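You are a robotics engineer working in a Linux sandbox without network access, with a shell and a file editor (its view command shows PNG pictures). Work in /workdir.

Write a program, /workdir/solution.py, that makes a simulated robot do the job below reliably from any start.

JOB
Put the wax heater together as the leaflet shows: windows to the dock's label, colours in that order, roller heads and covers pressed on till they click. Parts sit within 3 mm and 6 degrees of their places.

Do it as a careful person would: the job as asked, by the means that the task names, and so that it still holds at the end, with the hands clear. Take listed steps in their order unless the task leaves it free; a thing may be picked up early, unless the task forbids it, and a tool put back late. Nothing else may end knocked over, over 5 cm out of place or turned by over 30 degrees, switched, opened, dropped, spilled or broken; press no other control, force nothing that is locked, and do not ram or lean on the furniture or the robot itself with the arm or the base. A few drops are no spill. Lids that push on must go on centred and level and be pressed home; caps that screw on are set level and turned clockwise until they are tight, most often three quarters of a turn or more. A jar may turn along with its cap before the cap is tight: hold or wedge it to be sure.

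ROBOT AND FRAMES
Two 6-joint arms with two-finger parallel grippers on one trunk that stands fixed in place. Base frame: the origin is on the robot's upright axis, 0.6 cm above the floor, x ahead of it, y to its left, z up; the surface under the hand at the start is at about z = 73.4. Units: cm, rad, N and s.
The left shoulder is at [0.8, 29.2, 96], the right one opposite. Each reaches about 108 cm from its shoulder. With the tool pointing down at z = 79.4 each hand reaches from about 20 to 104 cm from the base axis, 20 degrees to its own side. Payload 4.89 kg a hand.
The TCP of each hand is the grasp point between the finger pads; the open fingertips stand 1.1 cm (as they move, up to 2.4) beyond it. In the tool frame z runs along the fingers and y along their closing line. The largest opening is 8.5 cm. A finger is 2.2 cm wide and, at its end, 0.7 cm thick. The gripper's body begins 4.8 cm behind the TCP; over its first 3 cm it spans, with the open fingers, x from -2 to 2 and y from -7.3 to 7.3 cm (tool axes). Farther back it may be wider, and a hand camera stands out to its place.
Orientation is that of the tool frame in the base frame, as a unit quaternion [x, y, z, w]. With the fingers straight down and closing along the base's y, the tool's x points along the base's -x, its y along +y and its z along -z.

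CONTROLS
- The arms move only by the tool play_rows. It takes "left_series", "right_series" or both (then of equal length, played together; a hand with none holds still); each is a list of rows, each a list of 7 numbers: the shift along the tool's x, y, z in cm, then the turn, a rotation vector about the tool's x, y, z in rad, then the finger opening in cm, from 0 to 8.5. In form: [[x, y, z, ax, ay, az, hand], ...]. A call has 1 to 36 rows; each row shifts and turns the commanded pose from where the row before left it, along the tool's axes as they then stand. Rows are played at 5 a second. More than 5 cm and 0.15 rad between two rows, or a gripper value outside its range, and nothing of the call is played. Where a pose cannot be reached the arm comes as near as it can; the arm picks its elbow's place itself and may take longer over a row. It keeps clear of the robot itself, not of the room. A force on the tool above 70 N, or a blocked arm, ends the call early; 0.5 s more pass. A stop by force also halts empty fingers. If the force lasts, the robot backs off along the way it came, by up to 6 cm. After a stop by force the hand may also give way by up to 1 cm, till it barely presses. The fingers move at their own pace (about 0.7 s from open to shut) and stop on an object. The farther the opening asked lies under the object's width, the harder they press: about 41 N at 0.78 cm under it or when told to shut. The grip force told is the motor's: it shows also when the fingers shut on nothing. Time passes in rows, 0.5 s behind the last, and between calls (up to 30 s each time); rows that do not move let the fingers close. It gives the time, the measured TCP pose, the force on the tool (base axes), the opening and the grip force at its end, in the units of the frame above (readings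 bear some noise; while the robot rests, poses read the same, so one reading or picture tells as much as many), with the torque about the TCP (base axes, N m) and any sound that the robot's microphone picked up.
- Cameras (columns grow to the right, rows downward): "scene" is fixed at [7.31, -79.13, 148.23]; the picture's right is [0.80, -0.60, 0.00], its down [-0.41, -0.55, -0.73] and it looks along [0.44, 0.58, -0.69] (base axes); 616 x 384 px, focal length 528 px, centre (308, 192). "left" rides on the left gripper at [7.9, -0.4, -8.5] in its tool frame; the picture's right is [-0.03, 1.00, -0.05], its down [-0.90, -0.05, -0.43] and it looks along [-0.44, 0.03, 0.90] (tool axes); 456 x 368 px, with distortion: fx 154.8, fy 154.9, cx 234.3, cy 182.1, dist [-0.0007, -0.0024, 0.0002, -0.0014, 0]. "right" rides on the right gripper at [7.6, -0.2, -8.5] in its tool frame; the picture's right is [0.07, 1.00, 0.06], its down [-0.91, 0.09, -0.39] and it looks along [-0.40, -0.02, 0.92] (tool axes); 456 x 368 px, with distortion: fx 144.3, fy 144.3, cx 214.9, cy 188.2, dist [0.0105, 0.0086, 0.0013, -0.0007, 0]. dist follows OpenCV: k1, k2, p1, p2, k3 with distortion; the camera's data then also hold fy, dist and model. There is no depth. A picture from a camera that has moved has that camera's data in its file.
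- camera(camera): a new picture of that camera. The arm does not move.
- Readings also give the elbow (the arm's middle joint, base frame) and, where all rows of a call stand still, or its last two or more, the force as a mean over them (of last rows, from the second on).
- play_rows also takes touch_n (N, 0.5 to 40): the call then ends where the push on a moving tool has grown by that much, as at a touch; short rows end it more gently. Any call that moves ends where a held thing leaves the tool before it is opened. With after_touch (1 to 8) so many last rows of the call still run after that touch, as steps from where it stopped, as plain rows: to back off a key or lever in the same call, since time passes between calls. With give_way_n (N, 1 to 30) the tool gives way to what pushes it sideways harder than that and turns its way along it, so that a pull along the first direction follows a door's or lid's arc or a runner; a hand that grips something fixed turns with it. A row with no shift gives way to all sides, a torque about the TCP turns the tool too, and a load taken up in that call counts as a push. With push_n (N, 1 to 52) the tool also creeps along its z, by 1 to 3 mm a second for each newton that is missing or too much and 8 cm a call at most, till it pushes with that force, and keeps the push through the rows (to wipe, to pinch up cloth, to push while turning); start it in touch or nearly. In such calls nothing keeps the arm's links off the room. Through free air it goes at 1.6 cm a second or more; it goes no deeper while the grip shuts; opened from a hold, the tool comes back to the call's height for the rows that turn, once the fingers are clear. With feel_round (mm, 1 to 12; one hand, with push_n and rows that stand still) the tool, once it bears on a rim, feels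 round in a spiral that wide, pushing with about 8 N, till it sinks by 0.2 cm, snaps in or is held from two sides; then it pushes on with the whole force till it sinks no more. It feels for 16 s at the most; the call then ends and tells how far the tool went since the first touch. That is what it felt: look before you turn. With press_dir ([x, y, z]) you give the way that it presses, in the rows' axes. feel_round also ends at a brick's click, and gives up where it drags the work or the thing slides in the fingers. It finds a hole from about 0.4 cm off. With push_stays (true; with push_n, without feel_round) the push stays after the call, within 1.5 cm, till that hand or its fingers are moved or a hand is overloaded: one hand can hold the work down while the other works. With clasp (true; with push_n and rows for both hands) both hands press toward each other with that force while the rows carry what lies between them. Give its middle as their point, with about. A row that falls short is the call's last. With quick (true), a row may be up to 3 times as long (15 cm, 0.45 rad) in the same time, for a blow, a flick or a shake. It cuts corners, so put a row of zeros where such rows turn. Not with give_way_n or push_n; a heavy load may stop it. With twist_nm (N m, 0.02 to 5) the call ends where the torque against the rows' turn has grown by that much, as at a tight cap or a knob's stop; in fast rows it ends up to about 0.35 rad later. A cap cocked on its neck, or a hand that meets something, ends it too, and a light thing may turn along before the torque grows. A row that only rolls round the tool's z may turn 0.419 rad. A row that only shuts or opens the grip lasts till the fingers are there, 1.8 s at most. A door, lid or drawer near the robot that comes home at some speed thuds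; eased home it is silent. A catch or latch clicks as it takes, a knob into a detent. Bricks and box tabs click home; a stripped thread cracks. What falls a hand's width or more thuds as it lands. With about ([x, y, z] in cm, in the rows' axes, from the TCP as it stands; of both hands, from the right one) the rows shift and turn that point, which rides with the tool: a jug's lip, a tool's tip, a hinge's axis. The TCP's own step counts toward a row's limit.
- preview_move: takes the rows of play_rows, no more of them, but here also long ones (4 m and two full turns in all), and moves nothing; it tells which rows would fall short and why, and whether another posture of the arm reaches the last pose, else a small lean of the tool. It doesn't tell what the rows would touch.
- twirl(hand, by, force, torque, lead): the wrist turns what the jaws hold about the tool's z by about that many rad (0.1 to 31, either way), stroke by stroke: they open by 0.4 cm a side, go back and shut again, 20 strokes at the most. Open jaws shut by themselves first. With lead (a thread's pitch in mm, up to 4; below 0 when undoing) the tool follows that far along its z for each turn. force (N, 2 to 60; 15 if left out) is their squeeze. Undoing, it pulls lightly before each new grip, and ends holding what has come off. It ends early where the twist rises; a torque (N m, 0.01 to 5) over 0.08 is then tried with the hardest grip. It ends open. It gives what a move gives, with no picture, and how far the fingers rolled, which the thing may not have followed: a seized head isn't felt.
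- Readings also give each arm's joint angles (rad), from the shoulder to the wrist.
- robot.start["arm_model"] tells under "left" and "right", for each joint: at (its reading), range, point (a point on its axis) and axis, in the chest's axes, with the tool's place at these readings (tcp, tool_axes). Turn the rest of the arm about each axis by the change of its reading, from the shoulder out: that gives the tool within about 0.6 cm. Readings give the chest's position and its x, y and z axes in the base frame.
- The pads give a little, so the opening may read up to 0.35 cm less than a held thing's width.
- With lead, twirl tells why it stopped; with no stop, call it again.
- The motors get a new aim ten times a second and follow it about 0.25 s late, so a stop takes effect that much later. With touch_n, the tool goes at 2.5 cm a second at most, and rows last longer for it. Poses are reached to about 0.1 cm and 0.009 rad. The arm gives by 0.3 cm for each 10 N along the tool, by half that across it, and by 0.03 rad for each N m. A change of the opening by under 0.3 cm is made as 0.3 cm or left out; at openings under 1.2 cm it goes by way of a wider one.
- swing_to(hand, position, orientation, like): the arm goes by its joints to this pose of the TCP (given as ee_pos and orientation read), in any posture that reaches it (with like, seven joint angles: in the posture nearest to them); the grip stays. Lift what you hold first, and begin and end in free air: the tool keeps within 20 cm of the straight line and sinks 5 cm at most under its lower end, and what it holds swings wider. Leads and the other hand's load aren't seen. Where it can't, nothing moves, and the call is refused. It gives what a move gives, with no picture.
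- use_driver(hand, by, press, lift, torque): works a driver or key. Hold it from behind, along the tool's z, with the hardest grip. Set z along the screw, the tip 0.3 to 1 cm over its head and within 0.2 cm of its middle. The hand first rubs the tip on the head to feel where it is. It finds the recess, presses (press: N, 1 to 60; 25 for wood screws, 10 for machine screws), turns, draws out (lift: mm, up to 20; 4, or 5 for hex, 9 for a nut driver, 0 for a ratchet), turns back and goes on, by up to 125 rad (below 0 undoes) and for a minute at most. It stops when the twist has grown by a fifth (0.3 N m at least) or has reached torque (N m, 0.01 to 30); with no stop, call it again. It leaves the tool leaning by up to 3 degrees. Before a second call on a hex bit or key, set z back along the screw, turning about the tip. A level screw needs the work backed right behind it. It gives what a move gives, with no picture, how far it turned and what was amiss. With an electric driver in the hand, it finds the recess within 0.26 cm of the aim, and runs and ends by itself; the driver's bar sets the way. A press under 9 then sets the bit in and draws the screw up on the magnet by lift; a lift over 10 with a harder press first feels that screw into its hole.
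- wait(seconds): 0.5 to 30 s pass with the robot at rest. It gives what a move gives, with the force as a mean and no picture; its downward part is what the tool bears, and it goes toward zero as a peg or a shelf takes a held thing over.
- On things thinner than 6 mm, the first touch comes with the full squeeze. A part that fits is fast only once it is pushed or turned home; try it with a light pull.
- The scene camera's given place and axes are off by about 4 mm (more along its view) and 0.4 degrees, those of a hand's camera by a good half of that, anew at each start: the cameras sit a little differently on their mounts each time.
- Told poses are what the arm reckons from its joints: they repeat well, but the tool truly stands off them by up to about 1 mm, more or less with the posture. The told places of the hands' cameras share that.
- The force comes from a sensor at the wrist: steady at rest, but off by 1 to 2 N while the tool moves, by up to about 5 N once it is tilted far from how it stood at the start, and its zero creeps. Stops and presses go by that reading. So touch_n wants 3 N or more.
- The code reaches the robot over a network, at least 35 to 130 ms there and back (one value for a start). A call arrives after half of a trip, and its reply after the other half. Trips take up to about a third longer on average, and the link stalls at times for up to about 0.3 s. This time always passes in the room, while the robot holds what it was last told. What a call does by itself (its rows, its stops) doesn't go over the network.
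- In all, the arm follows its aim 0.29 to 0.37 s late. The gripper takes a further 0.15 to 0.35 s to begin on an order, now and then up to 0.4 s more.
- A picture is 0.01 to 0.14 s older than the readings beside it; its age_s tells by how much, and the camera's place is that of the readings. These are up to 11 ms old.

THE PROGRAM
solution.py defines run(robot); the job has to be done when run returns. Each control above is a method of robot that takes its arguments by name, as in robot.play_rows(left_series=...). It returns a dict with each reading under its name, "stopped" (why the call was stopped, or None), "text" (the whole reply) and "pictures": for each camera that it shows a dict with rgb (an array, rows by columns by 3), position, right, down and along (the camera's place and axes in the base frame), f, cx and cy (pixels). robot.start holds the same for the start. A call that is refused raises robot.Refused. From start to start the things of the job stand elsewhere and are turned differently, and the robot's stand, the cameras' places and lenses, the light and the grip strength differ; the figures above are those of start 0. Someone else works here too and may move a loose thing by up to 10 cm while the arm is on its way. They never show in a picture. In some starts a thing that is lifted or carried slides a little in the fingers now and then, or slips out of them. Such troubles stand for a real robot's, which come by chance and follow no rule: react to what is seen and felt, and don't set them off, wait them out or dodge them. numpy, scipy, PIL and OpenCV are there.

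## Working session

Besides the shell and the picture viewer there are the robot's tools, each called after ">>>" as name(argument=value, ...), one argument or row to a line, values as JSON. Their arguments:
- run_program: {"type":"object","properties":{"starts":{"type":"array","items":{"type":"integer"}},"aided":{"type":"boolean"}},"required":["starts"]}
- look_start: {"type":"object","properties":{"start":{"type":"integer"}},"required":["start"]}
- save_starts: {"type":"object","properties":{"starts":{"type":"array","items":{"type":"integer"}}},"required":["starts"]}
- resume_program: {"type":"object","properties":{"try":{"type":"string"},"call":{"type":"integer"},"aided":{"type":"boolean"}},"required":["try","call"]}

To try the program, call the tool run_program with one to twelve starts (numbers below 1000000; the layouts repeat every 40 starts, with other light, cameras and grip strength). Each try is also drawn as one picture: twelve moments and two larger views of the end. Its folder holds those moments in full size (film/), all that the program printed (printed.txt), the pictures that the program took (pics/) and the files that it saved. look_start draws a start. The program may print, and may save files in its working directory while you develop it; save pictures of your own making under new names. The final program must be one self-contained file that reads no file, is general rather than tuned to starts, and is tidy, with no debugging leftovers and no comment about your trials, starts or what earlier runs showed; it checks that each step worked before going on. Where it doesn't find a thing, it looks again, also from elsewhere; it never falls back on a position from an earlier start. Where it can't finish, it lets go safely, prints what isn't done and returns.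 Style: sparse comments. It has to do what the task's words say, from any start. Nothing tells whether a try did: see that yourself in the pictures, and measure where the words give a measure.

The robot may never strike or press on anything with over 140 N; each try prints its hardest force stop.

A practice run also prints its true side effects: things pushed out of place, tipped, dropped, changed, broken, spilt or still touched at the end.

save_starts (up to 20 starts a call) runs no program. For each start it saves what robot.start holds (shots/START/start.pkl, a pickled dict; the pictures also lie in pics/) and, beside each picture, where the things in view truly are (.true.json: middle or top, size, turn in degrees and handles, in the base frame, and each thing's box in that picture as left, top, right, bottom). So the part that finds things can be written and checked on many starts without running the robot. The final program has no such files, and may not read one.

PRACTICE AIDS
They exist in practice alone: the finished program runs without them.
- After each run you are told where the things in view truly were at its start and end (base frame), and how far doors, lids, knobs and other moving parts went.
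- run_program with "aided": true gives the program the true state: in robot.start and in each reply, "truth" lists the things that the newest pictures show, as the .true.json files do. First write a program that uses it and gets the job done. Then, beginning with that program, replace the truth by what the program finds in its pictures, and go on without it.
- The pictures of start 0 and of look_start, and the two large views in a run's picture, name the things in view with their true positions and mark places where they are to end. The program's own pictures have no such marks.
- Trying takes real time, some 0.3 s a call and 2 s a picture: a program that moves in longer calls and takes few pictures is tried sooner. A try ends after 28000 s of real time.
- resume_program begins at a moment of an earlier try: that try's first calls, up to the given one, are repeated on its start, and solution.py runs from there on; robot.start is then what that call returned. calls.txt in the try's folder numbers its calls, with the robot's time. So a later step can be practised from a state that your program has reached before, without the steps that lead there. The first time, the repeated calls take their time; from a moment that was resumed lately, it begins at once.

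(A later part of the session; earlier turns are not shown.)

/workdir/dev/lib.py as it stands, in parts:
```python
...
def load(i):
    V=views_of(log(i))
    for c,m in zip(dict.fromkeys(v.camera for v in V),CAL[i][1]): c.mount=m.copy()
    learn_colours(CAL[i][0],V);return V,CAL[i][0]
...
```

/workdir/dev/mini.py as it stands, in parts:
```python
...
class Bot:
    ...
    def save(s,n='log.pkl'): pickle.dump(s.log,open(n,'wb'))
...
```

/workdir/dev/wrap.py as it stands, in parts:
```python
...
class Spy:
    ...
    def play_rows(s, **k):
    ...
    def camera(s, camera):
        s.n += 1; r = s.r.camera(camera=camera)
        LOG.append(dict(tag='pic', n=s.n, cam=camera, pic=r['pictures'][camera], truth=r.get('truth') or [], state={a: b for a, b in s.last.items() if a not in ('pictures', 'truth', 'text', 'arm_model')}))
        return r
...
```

View /workdir/runs/039_start228/film.png

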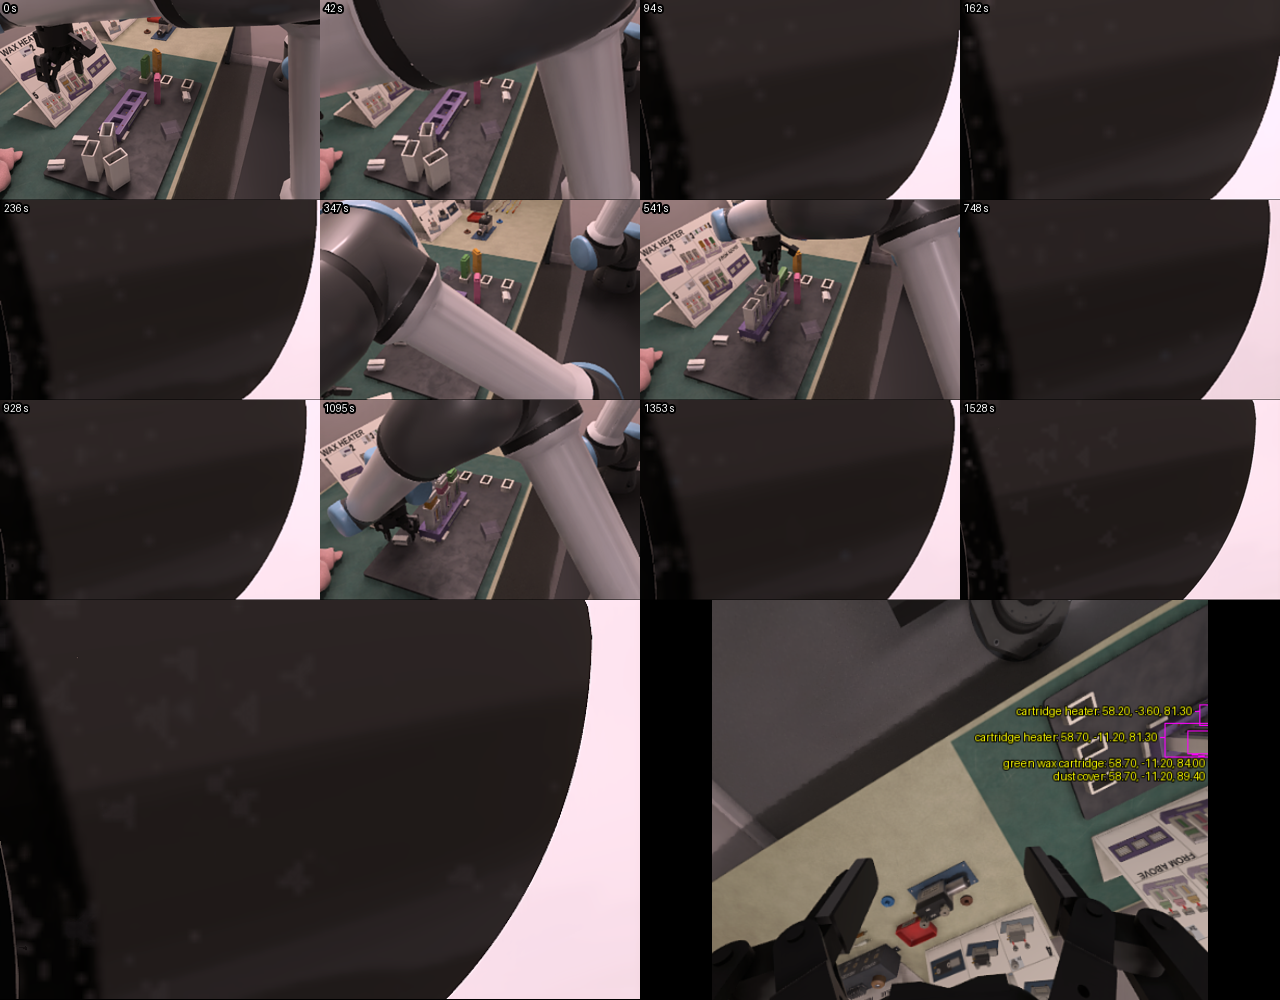

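```bash
cd /workdir && for s in $(seq 224 233); do echo $s $(wc -c < runs/039_start$s/printed.txt) $(ls runs/039_start$s/pics/*.png | wc -l); done; ls runs/039_start228; cat src/h_job.py
```

```text
224 0 140
225 0 134
226 0 145
227 0 115
228 0 208
229 0 135
230 0 134
231 0 174
232 0 145
233 0 144
calls.txt
film
film.png
pics
printed.txt
solution.py


# ---------------------------------------------------------------- the job

ORDER = (1, 0, 2)
TASKS = [(kind or CARTRIDGES[slot], slot) for kind in (HEATER, None, HEAD, COVER) for slot in ORDER]
PECKS = np.array([(0, 0), (0, 0), (0.22, 0), (-0.22, 0), (0, 0.2), (0, -0.2),
                  (0, 0), (0.22, 0.2), (-0.22, 0.2), (0.22, -0.2), (-0.22, -0.2), (0.45, 0), (-0.45, 0),
                  (0, 0), (0, 0.4), (0, -0.4), (0.7, 0), (-0.7, 0)])
GLANCES = np.array([spin(Z, roll) @ spin(X, aside) @ spin(Y, 11)
                    for aside in (0, -18, 18, -36, 36) for roll in range(0, 360, 30)])
MISHAPS = 7


def slip(kind, eye, before, after):
    """How far a held part's foot has moved, in units of what the hand's camera can tell."""
    foot = -Z * kind.size / 2
    move, sight = apply(after, foot) - apply(before, foot), unit(apply(before, foot) - eye)
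    return np.hypot(norm(cross(move, sight)) / 0.22, move @ sight / (0.8 if kind is HEAD else 0.35))


def viewpoints(target, bearing, rise, distance):
    """Frames at a place beside the target, each turned like a tool whose camera sees the target from there."""
    away = apply(spin(Z, bearing) @ spin(Y, -rise), X)
    return shift(*target + distance * away) @ turn(turn_between(Z, away)) @ spin(Y, 180) @ GLANCES


class Job:
    def __init__(self, robot):
        self.rig = Rig(robot)
        self.arms = self.rig.arms
        self.bench = self.active = None
        self.held = self.hold = None
        self.todo, self.misses, self.sweeps, self.searching = list(TASKS), [], 0, False

    def tasks(self):
        """What is left of the step at hand."""
        return [task for task in self.todo if task[0].step == self.todo[0][0].step]

    # moving about

    def pose(self, arm):
        return self.rig.tool(arm.hand)

    def layer(self):
        """The height up to which things that have been moved unseen may stand."""
        return 11.2 if any(kind.step < 2 for kind, _ in self.todo) else 3.5

    def towers(self):
        """The space above the open seats, as long as a part that is not accounted for may stand there."""
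        return [self.bench.dock @ shift(SLOTS[slot], 0, kind.mouth) @ span((-4.5, 4.5), (-2.5, 2.5), (0, kind.size[2]))
                for kind, slot in self.tasks() if self.searching]

    def roomy(self, arm, tools):
        layer = self.bench.dock @ span((-52, 60), (-26, 30), (TABLE, self.layer()))
        return arm.clearance(tools, OPEN, [*self.bench.obstacles(), *self.towers(), layer])

    def way(self, arm, start, goal, opening, part=None, hold=None):
        """An empty hand keeps high; a part is carried low, away from the table's edge and from the leaflet."""
        def risk(points):
            x, y, z = np.moveaxis(apply(inv(self.bench.dock), points), -1, 0)
            low = 10 * np.clip(self.layer() + 1.5 - z, 0, 1)
            if part is None:
                return low
            edge = np.exp(np.minimum(0.2 * z + 1 - np.minimum(y + 24.8, x + 53) / 4, 1))
            return z / 10 + 8 * edge + np.maximum(y, 0) / 3 + low * self.searching

        obstacles, towers = self.bench.obstacles(part), [] if part else self.towers()
        wary = towers and route(arm, start, goal, opening, np.vstack([obstacles, towers]), risk)
        return wary or route(arm, start, goal, opening, obstacles, risk, part and hold @ part.kind.box)

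    def go(self, arm, goal):
        """Move one arm to a pose, with the other one parked; tells whether there was a way."""
        opening = max(self.rig.asked[arm.hand], round(self.rig.opening(arm.hand), 1))
        way = self.way(arm, self.pose(arm), goal, opening, self.held, self.hold)
        if way is None:
            return False
        if self.active not in (None, arm):
            self.park()
        self.active = arm
        self.rig.follow(arm, way)
        return True

    def park(self):
        if self.active and not self.go(self.active, self.active.park):
            raise Trouble('no free way to park an arm')
        self.active = None

    def back_off(self, distance):
        self.rig.give_way(self.active)
        tool = self.pose(self.active)
        path = slid(tool, way_out(tool), np.linspace(0, distance, 6))
        path = path[np.isfinite(self.active.stretch(path))]
        if len(path):
            self.rig.follow(self.active, path[-1:])

    def open_wide(self, arm):
        """Open the fingers out of the camera's way, where there is room for that."""
        if arm.clearance(self.pose(arm), OPEN, self.bench.obstacles()) > 0.5:
            self.rig.asked[arm.hand] = OPEN

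    def look_from(self, arm, tool):
        self.open_wide(arm)
        if not self.go(arm, tool):
            return None
        if self.rig.asked[arm.hand] != OPEN:
            self.rig.grip(arm.hand, OPEN)
        return self.rig.look(arm.hand)

    # looking

    def find_dock(self):
        views, dock = [], None
        for arm in self.arms:
            self.rig.follow(arm, [shift(z=max(112 - self.pose(arm)[2, 3], 0)) @ self.pose(arm), arm.park])
        for x, y, lean, least in ((60, 16, 12, 0.6), (45, 20, 0, 0.45), (75, 10, 20, 0.2)):
            for arm in self.arms:
                self.rig.follow(arm, [shift(x, arm.sign * y, 112) @ spin(Y, 180 - lean)])
                views.append(self.rig.look(arm.hand))
                self.rig.follow(arm, [arm.park])
            dock = spot_dock(views, least)
            if dock is not None:
                break
        else:
            raise Trouble('the dock was not found')
        self.measure_dock(dock, views)
        views += self.sweep([(0, -13, 23, 0, 20), (3, 0, 25, 75, 0), (-3, 0, 25, -75, 0)])
        self.measure_dock(self.bench.dock, views)
        note('dock', dock=self.bench.dock, cameras={h: vars(c) for h, c in self.rig.cameras.items()})  # DEV
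        return views

    def measure_dock(self, dock, views):
        dock = calibrate(dock, views)
        learn_colours(dock, views)
        self.bench = Bench(self.arms, dock, [leaflet_box(dock, views), *towel_boxes(dock, views)])

    def sweep(self, extra=()):
        """Pictures of the whole table, each half by the nearer hand, from a little elsewhere each time."""
        views, aside = [], (0, 3, -3)[self.sweeps % 3]
        self.sweeps += 1
        spots = ((41, -20), (41, 4), (24, 4), (24, -20), (7, -20), (7, 4))
        stands = [(x + aside, y + aside, 31, 0, -5) for x, y in spots]
        for arm in sorted(self.arms, key=lambda arm: arm is not self.active):
            for x, y, z, yaw, lean in [*stands, *extra]:
                inward, tipping = (1, 0) if y < -15 else (-1, 0 if yaw else 2.5)
                tools = np.array([self.bench.dock @ shift(-arm.sign * x, y + inward * back, z)
                                  @ spin(Z, 90 - arm.sign * yaw) @ spin(Y, 180 - lean - tipping * back)
                                  @ shift(*-arm.eye) for back in range(0, 25, 2)])
                looks = (self.look_from(arm, tool) for tool in tools[self.roomy(arm, tools) > 1])
                views += itertools.islice(filter(None, looks), 1)
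        return views

    def survey(self, views=None):
        """Find all loose parts anew, looking again from elsewhere while some are missing."""
        self.searching = True
        views = views or self.sweep()
        self.check_stacks(views)
        keep(self, 'survey', len(views))  # DEV
        if not self.bench.locate(self.todo, views):
            views += self.sweep()
            keep(self, 'survey', len(views))  # DEV
            self.bench.locate(self.todo, views)
        self.searching = len(self.bench.loose()) < len(self.todo)

    def check_stacks(self, views):
        """Put the tasks back for which these pictures show no part in its seat, or one the wrong way round."""
        for part in self.bench.tops():
            pose = self.bench.out_of_seat(part, nearest_views(views, part.pose))
            if pose is not None:
                note('REDO', part.kind.name, part.slot)  # DEV
                self.todo = [task for task in TASKS if task in self.todo or task == (part.kind, part.slot)]
                part.pose, part.slot = pose, None

    def look_at(self, target, bearing, near, screens):
        """A close, slanting picture of a point from one side, or None."""
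        stands, options = list(itertools.product((0, 4, 9), (50, 62, 76))), []
        tools = np.vstack([viewpoints(target, bearing, rise, near + far)[:36] for far, rise in stands])
        costs = np.repeat([3 * far + 1.3 * (rise - 50) for far, rise in stands], 36)
        costs += 50 * hidden(target, place(tools), screens)
        for arm in self.arms:
            own = tools @ shift(*-arm.eye)
            total = costs + arm.length(self.pose(arm), own) + 15 * (arm is not self.active)
            usable = (tilt(own) < 0.95) & (self.roomy(arm, own) > 2.1)
            options += [(total[k], arm, own[k]) for k in np.flatnonzero(usable)]
        options.sort(key=lambda option: option[0])
        return next(filter(None, (self.look_from(arm, tool) for _, arm, tool in options[:5])), None)

    def side_ways(self, arm, screens):
        """Yields ways for the free arm to where it sees the held part across the holding hand's line of sight."""
        tool, shape = self.pose(self.active), self.held.kind.shape
        points = apply(tool @ self.hold, shape.corner)
        target, options = points.mean(0), []
        sight = unit(target - apply(tool, self.active.eye))
        for bearing, rise, distance in itertools.product(range(0, 360, 15), (10, 25, 40), (14, 18, 23, 29, 36)):
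            tools = viewpoints(target, bearing, rise, distance)
            eye = place(tools[0])
            seen = 1 - hidden(eye, points, screens).mean()
            options.append((seen * norm(cross(sight, unit(target - eye))) / (distance + 15), tools @ shift(*-arm.eye)))
        for _, tools in sorted(options, key=lambda option: -option[0])[:250]:
            tools = tools[(tilt(tools) < 1.05) & np.isfinite(arm.stretch(tools))]
            tools = tools[self.roomy(arm, tools) > 2.1] if len(tools) else tools
            if len(tools):
                yield self.way(arm, self.pose(arm), tools[arm.length(self.pose(arm), tools).argmin()], OPEN)

    def look_across(self, screens):
        """A picture of the held part by the other hand's camera, or None."""
        rig, tool = self.rig, self.pose(self.active)
        arm, = (arm for arm in self.arms if arm is not self.active)
        arm.mind(self.active, tool, tool @ self.hold @ self.held.kind.box)
        screens = [*screens, *self.active.links(tool)[0], tool @ self.active.gripper(OPEN)[-1]]
        way, passed = next(filter(None, itertools.islice(self.side_ways(arm, screens), 8)), None), [arm.park]
        arm.mind(self.active, self.active.park)
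        if way is None:
            return None
        rig.asked[arm.hand] = OPEN
        try:
            for waypoint in way:
                rig.follow(arm, [waypoint])
                passed.append(waypoint)
            return rig.look(arm.hand)
        except Trouble:
            return None
        finally:
            rig.follow(arm, passed[::-1])

    def inspect(self, part):
        """Look at a part from close by to get its exact pose and which way round it lies."""
        kind, dock, others, views = part.kind, self.bench.dock, self.bench.others(part), []
        level = part.pose[:3, abs(part.pose[2, :3]).argmin()]
        for first in (45, 0):
            bearings = np.degrees(np.arctan2(level[1], level[0])) + first + np.arange(0, 360, 90)
            views += filter(None, [self.look_at(place(part.pose), bearing, 15 + 0.7 * kind.size[2], others)
                                   for bearing in bearings])
            if len(views) < 2:
                continue
            fit, margin = examine(kind, part.pose, dock, views, others)
            if fit.share < kind.sure + 0.1:
                fits = [fit, *tumbled(self.bench.glow(kind, views, part), place(part.pose), dock, others)]
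                fit, margin = examine(kind, max(fits, key=lambda fit: fit.evidence).pose, dock, views, others)
            note('inspect', kind.name, len(views), round(fit.share, 2), round(margin, 2), before=part.pose, pose=fit.pose, others=others)  # DEV
            if fit.share < kind.sure - 0.11:
                break
            if margin > 1.2 or not first:
                part.pose = fit.pose
                return
        raise Lost(f'the {kind.name} is not where it was seen')

    # handling

    def take(self, part, transfer):
        """Grip a part; tells whether there was a way to it and on to its goal."""
        arm, grasp, rig, bench, kind = transfer.arm, transfer.grasp, self.rig, self.bench, part.kind
        tool, hover = part.pose @ grasp.pose, shift(z=kind.depth + HOVER) @ transfer.goal @ grasp.pose
        if not self.way(arm, tool, hover, grasp.width, part, inv(grasp.pose)):
            return False
        up, pad = way_out(tool), tool @ arm.gripper(transfer.before)[0]
        rise = (apply(part.box, CUBE) @ up).max() - (apply(pad, CUBE) @ up).min() + 1.5
        rig.asked[arm.hand] = transfer.before
        if not self.go(arm, shift(*rise * up) @ tool):
            return False
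        share = bench.shown(part, [rig.look(arm.hand)])
        note('hover', part.kind.name, round(share, 2), arm.hand, 'xyz'[grasp.axis], round(np.degrees(tilt(tool))), round(np.degrees(tilt(hover))), round(grasp.area, 1), pose=part.pose, others=self.bench.others(part))  # DEV
        if share < 0.12:
            raise Lost(f'the {kind.name} has been moved')
        self.misses.append(tool)
        if rig.probe(arm.hand, tool, 7) and (place(self.pose(arm)) - place(tool)) @ up > 0.25:
            raise Lost('the fingers met something')
        if abs(rig.grip(arm.hand, 0) - grasp.width) > 0.4:
            rig.grip(arm.hand, transfer.before)
            raise Lost('the grip missed')
        self.misses.pop()
        self.held, self.hold = part, inv(self.pose(arm)) @ part.pose
        self.hold[:3, :3], self.hold[1, 3] = grasp.pose[:3, :3].T, 0
        return True

    def watch_hold(self, tolerance):
        """Follow the held part if it has slid in the fingers, by a second picture where there is doubt."""
        arm, kind, tool = self.active, self.held.kind, self.pose(self.active)
        screens = [*tool @ gripper_boxes(self.rig.opening(arm.hand) + 0.3), *self.bench.dock @ SCREENS,
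                   *boxes_near(self.bench.others(self.held), tool, 15)]
        views = [self.rig.look(arm.hand)]
        seen, share = fit_in_hand(kind, views, self.hold, screens)
        note('carried', kind.name, self.rig.opening(arm.hand), round(share, 2), round(slip(kind, arm.eye, self.hold, seen), 1), pose=tool @ self.hold)  # DEV
        if kind is HEAD or slip(kind, arm.eye, self.hold, seen) >= tolerance:
            views += filter(None, [self.look_across(screens)])
            seen, share = fit_in_hand(kind, views, self.hold, screens)
            note('across', kind.name, len(views), round(norm(views[-1].eye - place(tool @ seen))), round(share, 2), round(slip(kind, arm.eye, self.hold, seen), 1), pose=tool @ seen, hold=self.hold, screens=screens)  # DEV
        if share > 0.45 and slip(kind, arm.eye, self.hold, seen) > (tolerance if len(views) > 1 else 2.5):
            self.hold = seen
            note('SLID', kind.name, pose=tool @ self.hold)  # DEV

    def bring(self, goal, height):
        """Carry the held part to this height above a goal."""
        if not self.go(self.active, shift(z=height) @ goal @ inv(self.hold)):
            raise Trouble('no free way for the ' + self.held.kind.name)
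        self.check_grip()

    def check_grip(self):
        if self.rig.opening(self.active.hand) < 1:
            raise Lost(f'the {self.held.kind.name} slipped out')

    def let_go(self, pose, opening):
        self.rig.grip(self.active.hand, opening)
        part, self.held = self.held, None
        part.pose = pose
        self.back_off(4.5)
        if part.kind.clicks: self.rig.look(self.active.hand)  # DEV
        note('released', part.kind.name, pose=part.pose)  # DEV

    def set_down(self, goal, opening, height=HOVER):
        self.bring(goal, height)
        self.rig.probe(self.active.hand, shift(z=-1) @ goal @ inv(self.hold), 4, 0.15)
        self.held.moves += 1
        self.let_go(goal, opening)

    def above(self, target):
        return (self.pose(self.active) - target)[2, 3]

    def tell(self, what, target):  # DEV
        rig, hand = self.rig, self.active.hand  # DEV
        note('  ' + what, self.bench.dock[:3, :3].T @ (place(rig.tool(hand)) - place(target)), rig.state[hand + '_ft_force'], rig.clicked, (rig.state['stopped'] or '')[:17])  # DEV
    # DEV
    def enters(self, target):
        """Lower the tool toward its target, pushing harder only while it sinks; tells whether the part went in."""
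        kind, rig, hand = self.held.kind, self.rig, self.active.hand
        rig.probe(hand, shift(z=self.above(target)) @ target, 5, 0.2)
        self.tell('over', target)  # DEV
        rig.probe(hand, shift(z=kind.depth - 0.6) @ target, 4, 0.15)
        self.tell('mouth', target)  # DEV
        for force in kind.nudges:
            touch = min(self.above(target), kind.depth if kind in CARTRIDGES else np.inf)
            if not rig.clicked and (kind is HEAD or touch > kind.depth - 0.35):
                rig.press(hand, force, target[2, 3])
                self.tell('light', target)  # DEV
                if self.above(target) > touch - 0.1 and not rig.clicked:
                    return False
        if kind is not HEAD and self.above(target) > 0.3:
            rig.probe(hand, target, 35 if kind in CARTRIDGES else 12, 0.3)
            self.tell('lower', target)  # DEV
            inside = self.above(target) < min(kind.depth - 1.1, kind.tight + 0.9)
            return inside and not strayed(rig.tool(hand), target)
        if self.above(target) < -1.2 and not rig.clicked:
            raise Lost(f'there is no seat under the {kind.name}')
        return True

    def push_on(self, target):
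        """Push the held part on toward the tool's target; tells whether it is home."""
        kind, rig = self.held.kind, self.rig
        for force in kind.pushes:
            clicked = rig.clicked
            if self.above(target) < (0.15 if clicked else -0.5):
                break
            rig.press(self.active.hand, force, target[2, 3])
            self.tell('press', target)  # DEV
            if clicked or (not kind.clicks and self.above(target) < 0.15):
                break
        return rig.clicked if kind.clicks else abs(self.above(target)) < (0.9 if kind is HEATER else 0.25)

    def find_mouth(self, goal):
        """Peck with the held part until it goes into its seat, or has caught so that the seat lifts along."""
        kind, rig, hand = self.held.kind, self.rig, self.active.hand
        rig.clicked = False
        for count, (across, along) in enumerate(PECKS * (0.6 if kind is HEAD else 1)):
            if count in (0, 1, 6, 13):
                self.watch_hold(0 if count else 1)
            width = abs(self.hold[1, :3]) @ kind.size
            if rig.opening(hand) < width - 0.5 or contact(kind, inv(self.hold), width)[0] < 0.8:
                raise Trouble(f'the {kind.name} is barely held')
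            target, weight = goal @ inv(self.hold), rig.weigh(hand)
            entered = self.enters(shift(*across * cross(Z, target[:3, 1]) + along * target[:3, 1]) @ target)
            self.check_grip()
            if entered:
                return
            height = self.above(target)
            note('PECK', kind.name, round(height, 2))  # DEV
            self.back_off(1.2 + max(kind.depth - height, 0))
            if rig.weigh(hand) > weight + (0.85 if kind in CARTRIDGES else 1.6):
                note('CAUGHT', kind.name)  # DEV
                return
            if kind is COVER and count >= 3 and height > kind.depth - 0.45:
                raise Trouble('the cover is not held with its open end down')
        raise Lost(f'the {kind.name} does not go into its seat')

    def seat(self, goal, opening):
        part = self.held
        self.bring(goal, part.kind.depth + HOVER)
        self.find_mouth(goal)
        target = goal @ inv(self.hold)
        home = self.push_on(target)
        self.check_grip()
        drift = np.clip(0.75 * place(self.pose(self.active) - target)[:2], -0.12, 0.12)
        self.let_go(shift(*drift) @ goal, opening)
        if not home or not (part.kind.clicks or self.bench.shown(part, [self.rig.look(self.active.hand)]) > 0.27):
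            self.press_home(part, goal, part.kind.tight)

    def press_home(self, part, seat, height):
        """Press with the fingertips on a part that stands up to `height` above its seat."""
        rig, kind = self.rig, part.kind
        part.pose, rig.clicked = shift(z=height) @ seat, False
        arms = sorted(self.arms, key=lambda arm: arm is not self.active)
        opening, yaws = (4.6, (90, -90)) if kind is HEATER else (0, (0, 180, 90, -90))
        for lean, arm, yaw in itertools.product((0, 10, -10, 20, -20), arms, yaws):
            tool = (shift(z=kind.size[2] / 2 + abs(lean) / 70) @ seat @ spin(X, lean) @ spin(Z, yaw) @ spin(Y, 180)
                    @ shift(z=-fingertip(opening)))
            room = arm.clearance(tool, opening, self.bench.obstacles(part))
            if room > 0.1 and self.go(arm, shift(z=height + 2) @ tool):
                rig.grip(arm.hand, opening)
                rig.probe(arm.hand, shift(z=-0.6) @ tool, 5, 0.25)
                for force in (*kind.nudges, *kind.pushes):
                    if not rig.clicked:
                        rig.press(arm.hand, force, tool[2, 3])
                left = self.pose(arm)[2, 3] - tool[2, 3]
                note('PRESSED', kind.name, round(left, 2), rig.clicked)  # DEV
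                part.pose = shift(z=max(left, 0)) @ seat
                self.back_off(3)
                if rig.clicked or -0.35 < left < (0.03 if kind.clicks else 0.25):
                    part.pose = seat
                    return
                break
        raise Lost(f'the {kind.name} is not home')

    def missed(self, tool):
        """How often a grasp much like this one has failed."""
        return sum(norm(place(tool - miss)) < 1.2 and abs(np.diag(inv(miss) @ tool)).min() > 0.95
                   for miss in self.misses)

    def carry(self, part, ways, put):
        """Take a part by the first of the ways that the arm can go, and put it there."""
        for transfer in itertools.islice((way for way in ways if self.missed(part.pose @ way.grasp.pose) < 2), 40):
            if self.take(part, transfer):
                put(transfer.goal, transfer.after)
                return True
        return False

    def put_aside(self):
        """Set the held part down in the open, from high enough for it to hang askew."""
        arm, part = self.active, self.held
        width, obstacles = round(self.rig.opening(arm.hand), 1), self.bench.obstacles(part)
        height = 2 + 0.6 * part.kind.size.max()
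        for goal in sorted(sum(self.bench.free_poses(part), []), key=lambda goal: tilt(goal @ inv(self.hold)) > 1):
            way = approach(arm, goal @ inv(self.hold), width, obstacles, (1.4, 0.7), height)
            if way and self.go(arm, shift(z=height) @ goal @ inv(self.hold)):
                return self.set_down(goal, way[1], height)
        return self.set_down(part.pose, width + 0.9, height)

    def get_clear(self):
        """After a mishap, take the hand back and empty it."""
        arm = self.active
        if arm is None:
            return
        self.rig.play(arm.hand, np.zeros((8, 6)))
        if self.rig.opening(arm.hand) < 1:
            self.held = None
        self.back_off(3)
        if self.held:
            self.watch_hold(0)
            self.put_aside()

    def make_room(self, part, slot):
        """Set a part down in the open, or else a neighbour that is in the way."""
        bench = self.bench
        for least in (0.25, -0.1):
            for other in [part, *bench.blockers(part, least)]:
                if other.moves < 3 and bench.can_take(other, least):
                    if other is not part:
                        self.inspect(other)
                    note('MOVE', other.kind.name, least)  # DEV
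                    if self.carry(other, bench.to_free_spot(other, slot, least), self.set_down):
                        return
        raise Lost('there is no room to take the ' + part.kind.name)

    def choose(self):
        """The part and the slot that are easiest to do now."""
        options = []
        for kind, slot in dict(reversed(self.tasks())).items():
            for part in self.bench.loose(kind):
                transfer = next(self.bench.to_seat(part, slot, enough=0.5), None)
                cost = transfer.cost + (transfer.arm is not self.active) if transfer else 99 - self.bench.can_take(part)
                on_dock = gaps(part.box, self.bench.dock @ DOCK_BODY @ np.diag([1, 1, 12, 1])).min() < 0
                options.append((cost - 200 * on_dock, len(options), part, slot))
        if not options:
            raise Lost('no part for this step is in sight')
        return min(options)[2:]

    def advance(self):
        """Seat one part of the step at hand, or make room for that."""
        part, slot = self.choose()
        anew = self.bench.doubts(part) % 2
        self.bench.letdowns.append((part.kind, place(part.pose)))
        self.inspect(part)
        for kind, other in self.tasks():
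            seat = self.bench.sits_in(part, other) if kind is part.kind and not anew else None
            if seat is not None:
                self.press_home(part, seat, (part.pose - seat)[2, 3])
                part.slot = other
        if part.slot is None and self.carry(part, self.bench.to_seat(part, slot), self.seat):
            part.slot = slot
        if part.slot is None:
            self.make_room(part, slot)
        else:
            self.todo.remove((part.kind, part.slot))
        self.bench.letdowns.pop()

    def clear_the_dock(self):
        """Move away the parts that could no longer be taken once the stacks stand."""
        for part in filter(self.bench.gets_shut_in, self.bench.loose()):
            self.inspect(part)
            if self.bench.gets_shut_in(part) and self.bench.can_take(part):
                note('MOVE', part.kind.name, 'early')  # DEV
                self.carry(part, self.bench.to_free_spot(part, 1, 0.25), self.set_down)

    def check_windows(self):
        """Look at the seated heaters from the label's side."""
        dock = self.bench.dock
        view = self.look_at(apply(dock, 7 * Z), np.degrees(np.arctan2(-dock[1, 1], -dock[0, 1])), 22, [])
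        self.check_stacks([view] if view else self.sweep())

    def work(self):
        restore(self)  # DEV
        if self.bench is None:
            self.survey(self.find_dock())
        mishaps, cleared, troubled, lost = 0, False, False, False
        for _ in range(70):
            if not self.todo or mishaps > MISHAPS:
                return
            try:
                if troubled:
                    self.get_clear()
                if lost:
                    self.survey()
                troubled, lost, before = False, False, list(self.todo)
                keep(self)  # DEV
                if not cleared and before[0][0] is HEATER:
                    self.clear_the_dock()
                    cleared = True
                self.advance()
                if before[0][0] is HEATER and self.todo[0][0] is not HEATER:
                    self.check_windows()
                if len(self.todo) < len(before):
                    mishaps = 0
            except Trouble as trouble:
                note('TROUBLE', trouble)  # DEV
                mishaps, lost, troubled = mishaps + 1, troubled or isinstance(trouble, Lost), True

    def empty_hand(self):
        """As a last resort, put down what is still held on whatever lies under it."""
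        if self.held:
            hand = self.active.hand
            self.rig.probe(hand, shift(z=-30) @ self.rig.tool(hand), 4)
            self.let_go(self.rig.tool(hand) @ self.hold, min(self.rig.opening(hand) + 1.4, OPEN))

    def leave(self):
        if self.active:
            self.open_wide(self.active)
        self.park()


def run(robot):
    job = Job(robot)
    for stage in (job.work, job.get_clear, job.empty_hand, job.leave):
        try:
            stage()
        except Exception as trouble:
            print('Stopped:', trouble)
    if job.todo:
        print('Not done:', ', '.join(f'{kind.name} {slot + 1}' for kind, slot in job.todo))
```

```bash
cd /workdir && python3 - <<'E'
import json,glob
for s in list(range(214,224)):
    print(s,json.load(open(f'runs/036_start{s}/pics/000_scene.json')).get('position'))
for s in list(range(224,234)):
    print(s,json.load(open(f'runs/039_start{s}/pics/000_scene.json')).get('position'))
E
grep -n "park" src/f_arms.py src/g_plan.py
cat > solution.py <<'E'
import numpy as np
from scipy.spatial.transform import Rotation as Rot


def run(robot):
    s = robot.start
    print(s['right_ee_pos'], s['left_ee_pos'], s['left_elbow'], s['right_elbow'])
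    R = Rot.from_quat(s['left_orientation']).as_matrix()
    d = R.T @ np.array([10, -35, 0], float) / 12
    robot.play_rows(left_series=[[*d, 0, 0, 0, 8.5]] * 12)
    r = robot.camera(camera='scene')
    print(r['pictures']['scene']['position'])
E
```

```text
214 [23.5, 71.56, 135.87]
215 [10.26, 65.01, 137.94]
216 [60.97, -77.02, 137.87]
217 [25.93, -67.12, 136.56]
218 [12.62, 17.17, 163.97]
219 [36.43, -7.11, 181.43]
220 [21.34, -75.2, 153.47]
221 [53.03, -81.73, 188.94]
222 [13.0, 9.81, 206.76]
223 [14.38, 71.89, 137.57]
224 [3.41, 83.8, 141.01]
225 [15.4, 9.92, 165.4]
226 [35.81, 10.58, 183.54]
227 [68.55, 82.53, 140.17]
228 [17.56, 58.15, 139.39]
229 [36.54, 65.92, 146.07]
230 [26.3, -109.74, 169.6]
231 [25.55, 21.59, 177.85]
232 [60.64, -85.71, 189.27]
233 [74.8, -70.18, 159.9]
src/f_arms.py:18:        self.park = shift(42, 58 * self.sign, 112) @ spin(Z, 23 * self.sign) @ spin(Y, 180)
src/f_arms.py:201:            arm.mind(other, other.park)
```

>>> resume_program(
  try="runs/039_start228",
  call=653,
)

```text
start 228: the program ran to its end; ended at 1531 s after 2 calls; force stops 0; side effects: none; picture: runs/040_start228/film.png
truly, at the start (base frame, cm): cartridge heater middle [46.4, 20.7, 80.1], turned 64.0 degrees; yellow wax cartridge middle [60.7, -36.6, 79.2], turned -38.0 degrees; cartridge heater middle [53.8, 13.1, 80.1], turned -67.0 degrees; pink wax cartridge middle [51.6, -16.9, 80.4], turned 112.0 degrees; cartridge heater middle [53.8, 20.8, 80.1], turned 107.0 degrees; green wax cartridge middle [61.9, -27.9, 80.4], turned -87.0 degrees; roller head middle [41.7, -22.0, 75.9], turned -62.0 degrees; dust cover middle [69.6, -27.5, 76.5], turned 77.0 degrees; roller head middle [65.1, 12.4, 75.9], turned 19.0 degrees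; dust cover middle [40.2, -2.2, 76.5], turned 41.0 degrees; roller head middle [65.1, 23.9, 75.9], turned -154.0 degrees; dust cover middle [70.1, -16.7, 76.5], turned 67.0 degrees; heater dock middle [58.2, -3.6, 76.6], turned -86.0 degrees; black job board middle [53.7, -4.0, 75.3], turned -86.0 degrees; towel middle [81.5, 34.2, 76.0], its own corners [[91.3, 38.2, 75.8], [88.1, 28.0, 73.9], [88.4, 29.2, 74.4], [74.7, 46.2, 74.7]], 23% lying open; wax heater leaflet middle [87.9, -10.7, 86.8], turned -89.0 degrees
truly, at the end (base frame, cm): cartridge heater middle [58.7, -11.2, 81.3], turned -86.0 degrees; yellow wax cartridge middle [57.7, 4.1, 84.0], turned -86.0 degrees; cartridge heater middle [58.2, -3.6, 81.3], turned -86.0 degrees; pink wax cartridge middle [58.3, -3.6, 84.0], turned 94.0 degrees; cartridge heater middle [57.7, 4.0, 81.3], turned -86.0 degrees; green wax cartridge middle [58.7, -11.2, 84.0], turned 94.0 degrees; roller head middle [57.7, 4.1, 90.3], turned 94.0 degrees; dust cover middle [57.7, 4.0, 89.4], turned 94.0 degrees; roller head middle [58.7, -11.2, 90.2], turned 94.0 degrees; dust cover middle [58.7, -11.2, 89.4], turned 94.0 degrees; roller head middle [58.3, -3.6, 90.2], turned 94.0 degrees; dust cover middle [58.2, -3.6, 89.4], turned 94.0 degrees; heater dock middle [58.2, -3.6, 76.6], turned -86.0 degrees
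[41.9, -57.97, 112.01] [41.99, 58.02, 111.94] [-2.19, 33.08, 136.71] [-2.39, -32.99, 136.69]
[ 17.56  58.15 139.39]
```

```bash
cd /workdir && cp dev/solution_final_v7.py solution.py && md5sum solution.py
```

```text
3c1f8131edbc9ba2f934e6c835f4d5c6  solution.py
```

```bash
cd /workdir && cat runs/039_start228/pics/000_right.json | head -c 600; echo; head -5 runs/039_start228/calls.txt; grep -v -E "play_rows$|camera$|wait$" runs/039_start228/calls.txt | head; python3 - <<'E'
import json,glob,os,numpy as np
for run,ss in (('036',range(214,224)),('039',range(224,234))):
  for s in ss:
    fs=sorted(glob.glob(f'runs/{run}_start{s}/pics/*.json'))
    rec=[]
    for f in fs:
        n,c=os.path.basename(f)[:-5].split('_')
        if c=='scene' or int(n)==0: continue
        j=json.load(open(f)); rec.append((int(n),c,np.array(j['position'])))
    zs=np.array([r[2][2] for r in rec])
    z0=np.median(zs[2:8])
    high=abs(zs-z0)<0.5
    groups=[];i=0
    while i<len(rec):
        if high[i]:
            k=i
            while k<len(rec) and high[k]:k+=1
            if k-i>=8 and i>20: groups.append((rec[i][0],rec[k-1][0],k-i))
            i=k
        else:i+=1
    print(s,len(rec),groups)
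E
```

```text
{"position": [56.5, -30.61, 112.42], "right": [0.0356, 0.9978, 0.0557], "down": [0.925, -0.054, 0.3761], "along": [0.3783, 0.0381, -0.9249], "f": 179.4, "cx": 230.8, "cy": 188.7, "fy": 179.2, "dist": [0.008, -0.0086, -0.0012, 0.0007, 0], "model": "radial", "age_s": 0.111}
1 0.1 s camera
2 0.1 s camera
3 4.7 s play_rows
4 8.5 s play_rows
5 12.0 s play_rows
214 117 []
215 138 []
216 146 [(174, 199, 12)]
217 116 []
218 157 [(238, 262, 12), (314, 338, 12)]
219 114 []
220 198 [(79, 107, 12), (260, 284, 12), (304, 328, 12)]
221 140 [(272, 296, 12)]
222 124 []
223 114 []
224 137 []
225 131 []
226 142 [(148, 173, 12)]
227 112 []
228 205 []
229 132 [(272, 296, 12)]
230 131 []
231 171 [(128, 154, 12), (489, 512, 12)]
232 142 []
233 141 []
```

```bash
cd /workdir && cat > dev/events.py <<'E'
import json,glob,os,numpy as np
from PIL import Image, ImageDraw
ev=[]
for run,ss in (('036',range(214,224)),('039',range(224,234))):
  for s in ss:
    fs=sorted(glob.glob(f'runs/{run}_start{s}/pics/*.json'))
    rec=[]
    for f in fs:
        n,c=os.path.basename(f)[:-5].split('_')
        if c=='scene' or int(n)==0: continue
        j=json.load(open(f)); rec.append((int(n),c,np.array(j['position']),f[:-5]+'.png'))
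    zs=np.array([r[2][2] for r in rec])
    i=0;g=[]
    while i<len(rec):
        k=i
        while k<len(rec) and abs(zs[k]-zs[i])<0.5:k+=1
        if k-i>=9 and i>15:
            g.append((i,k)); i=k
        else: i+=1
    print(s,[(rec[i][0],k-i) for i,k in g])
    for i,k in g: ev.append((s,rec[i-3:i]+rec[k:k+1]))
for p in range(0,len(ev),4):
    W=Image.new('RGB',(4*456,4*368))
    for r,(s,rs) in enumerate(ev[p:p+4]):
        for c,x in enumerate(rs):
            im=Image.open(x[3]).convert('RGB').resize((456,368))
            ImageDraw.Draw(im).text((4,4),f'{s} {x[0]} {x[1]} z{x[2][2]:.0f}',fill=(255,255,0))
            W.paste(im,(c*456,r*368))
    W.save(f'/tmp/ev{p//4}.png')
print(len(ev))
E
python3 dev/events.py
```

```text
214 []
215 [(123, 12)]
216 [(174, 12)]
217 []
218 [(238, 12), (314, 12)]
219 []
220 [(79, 12), (260, 12), (304, 12)]
221 [(272, 12)]
222 []
223 []
224 []
225 []
226 [(148, 12)]
227 []
228 [(146, 12), (231, 12), (456, 12), (530, 12)]
229 [(272, 12)]
230 []
231 [(128, 12), (489, 12)]
232 []
233 [(376, 12)]
17
```

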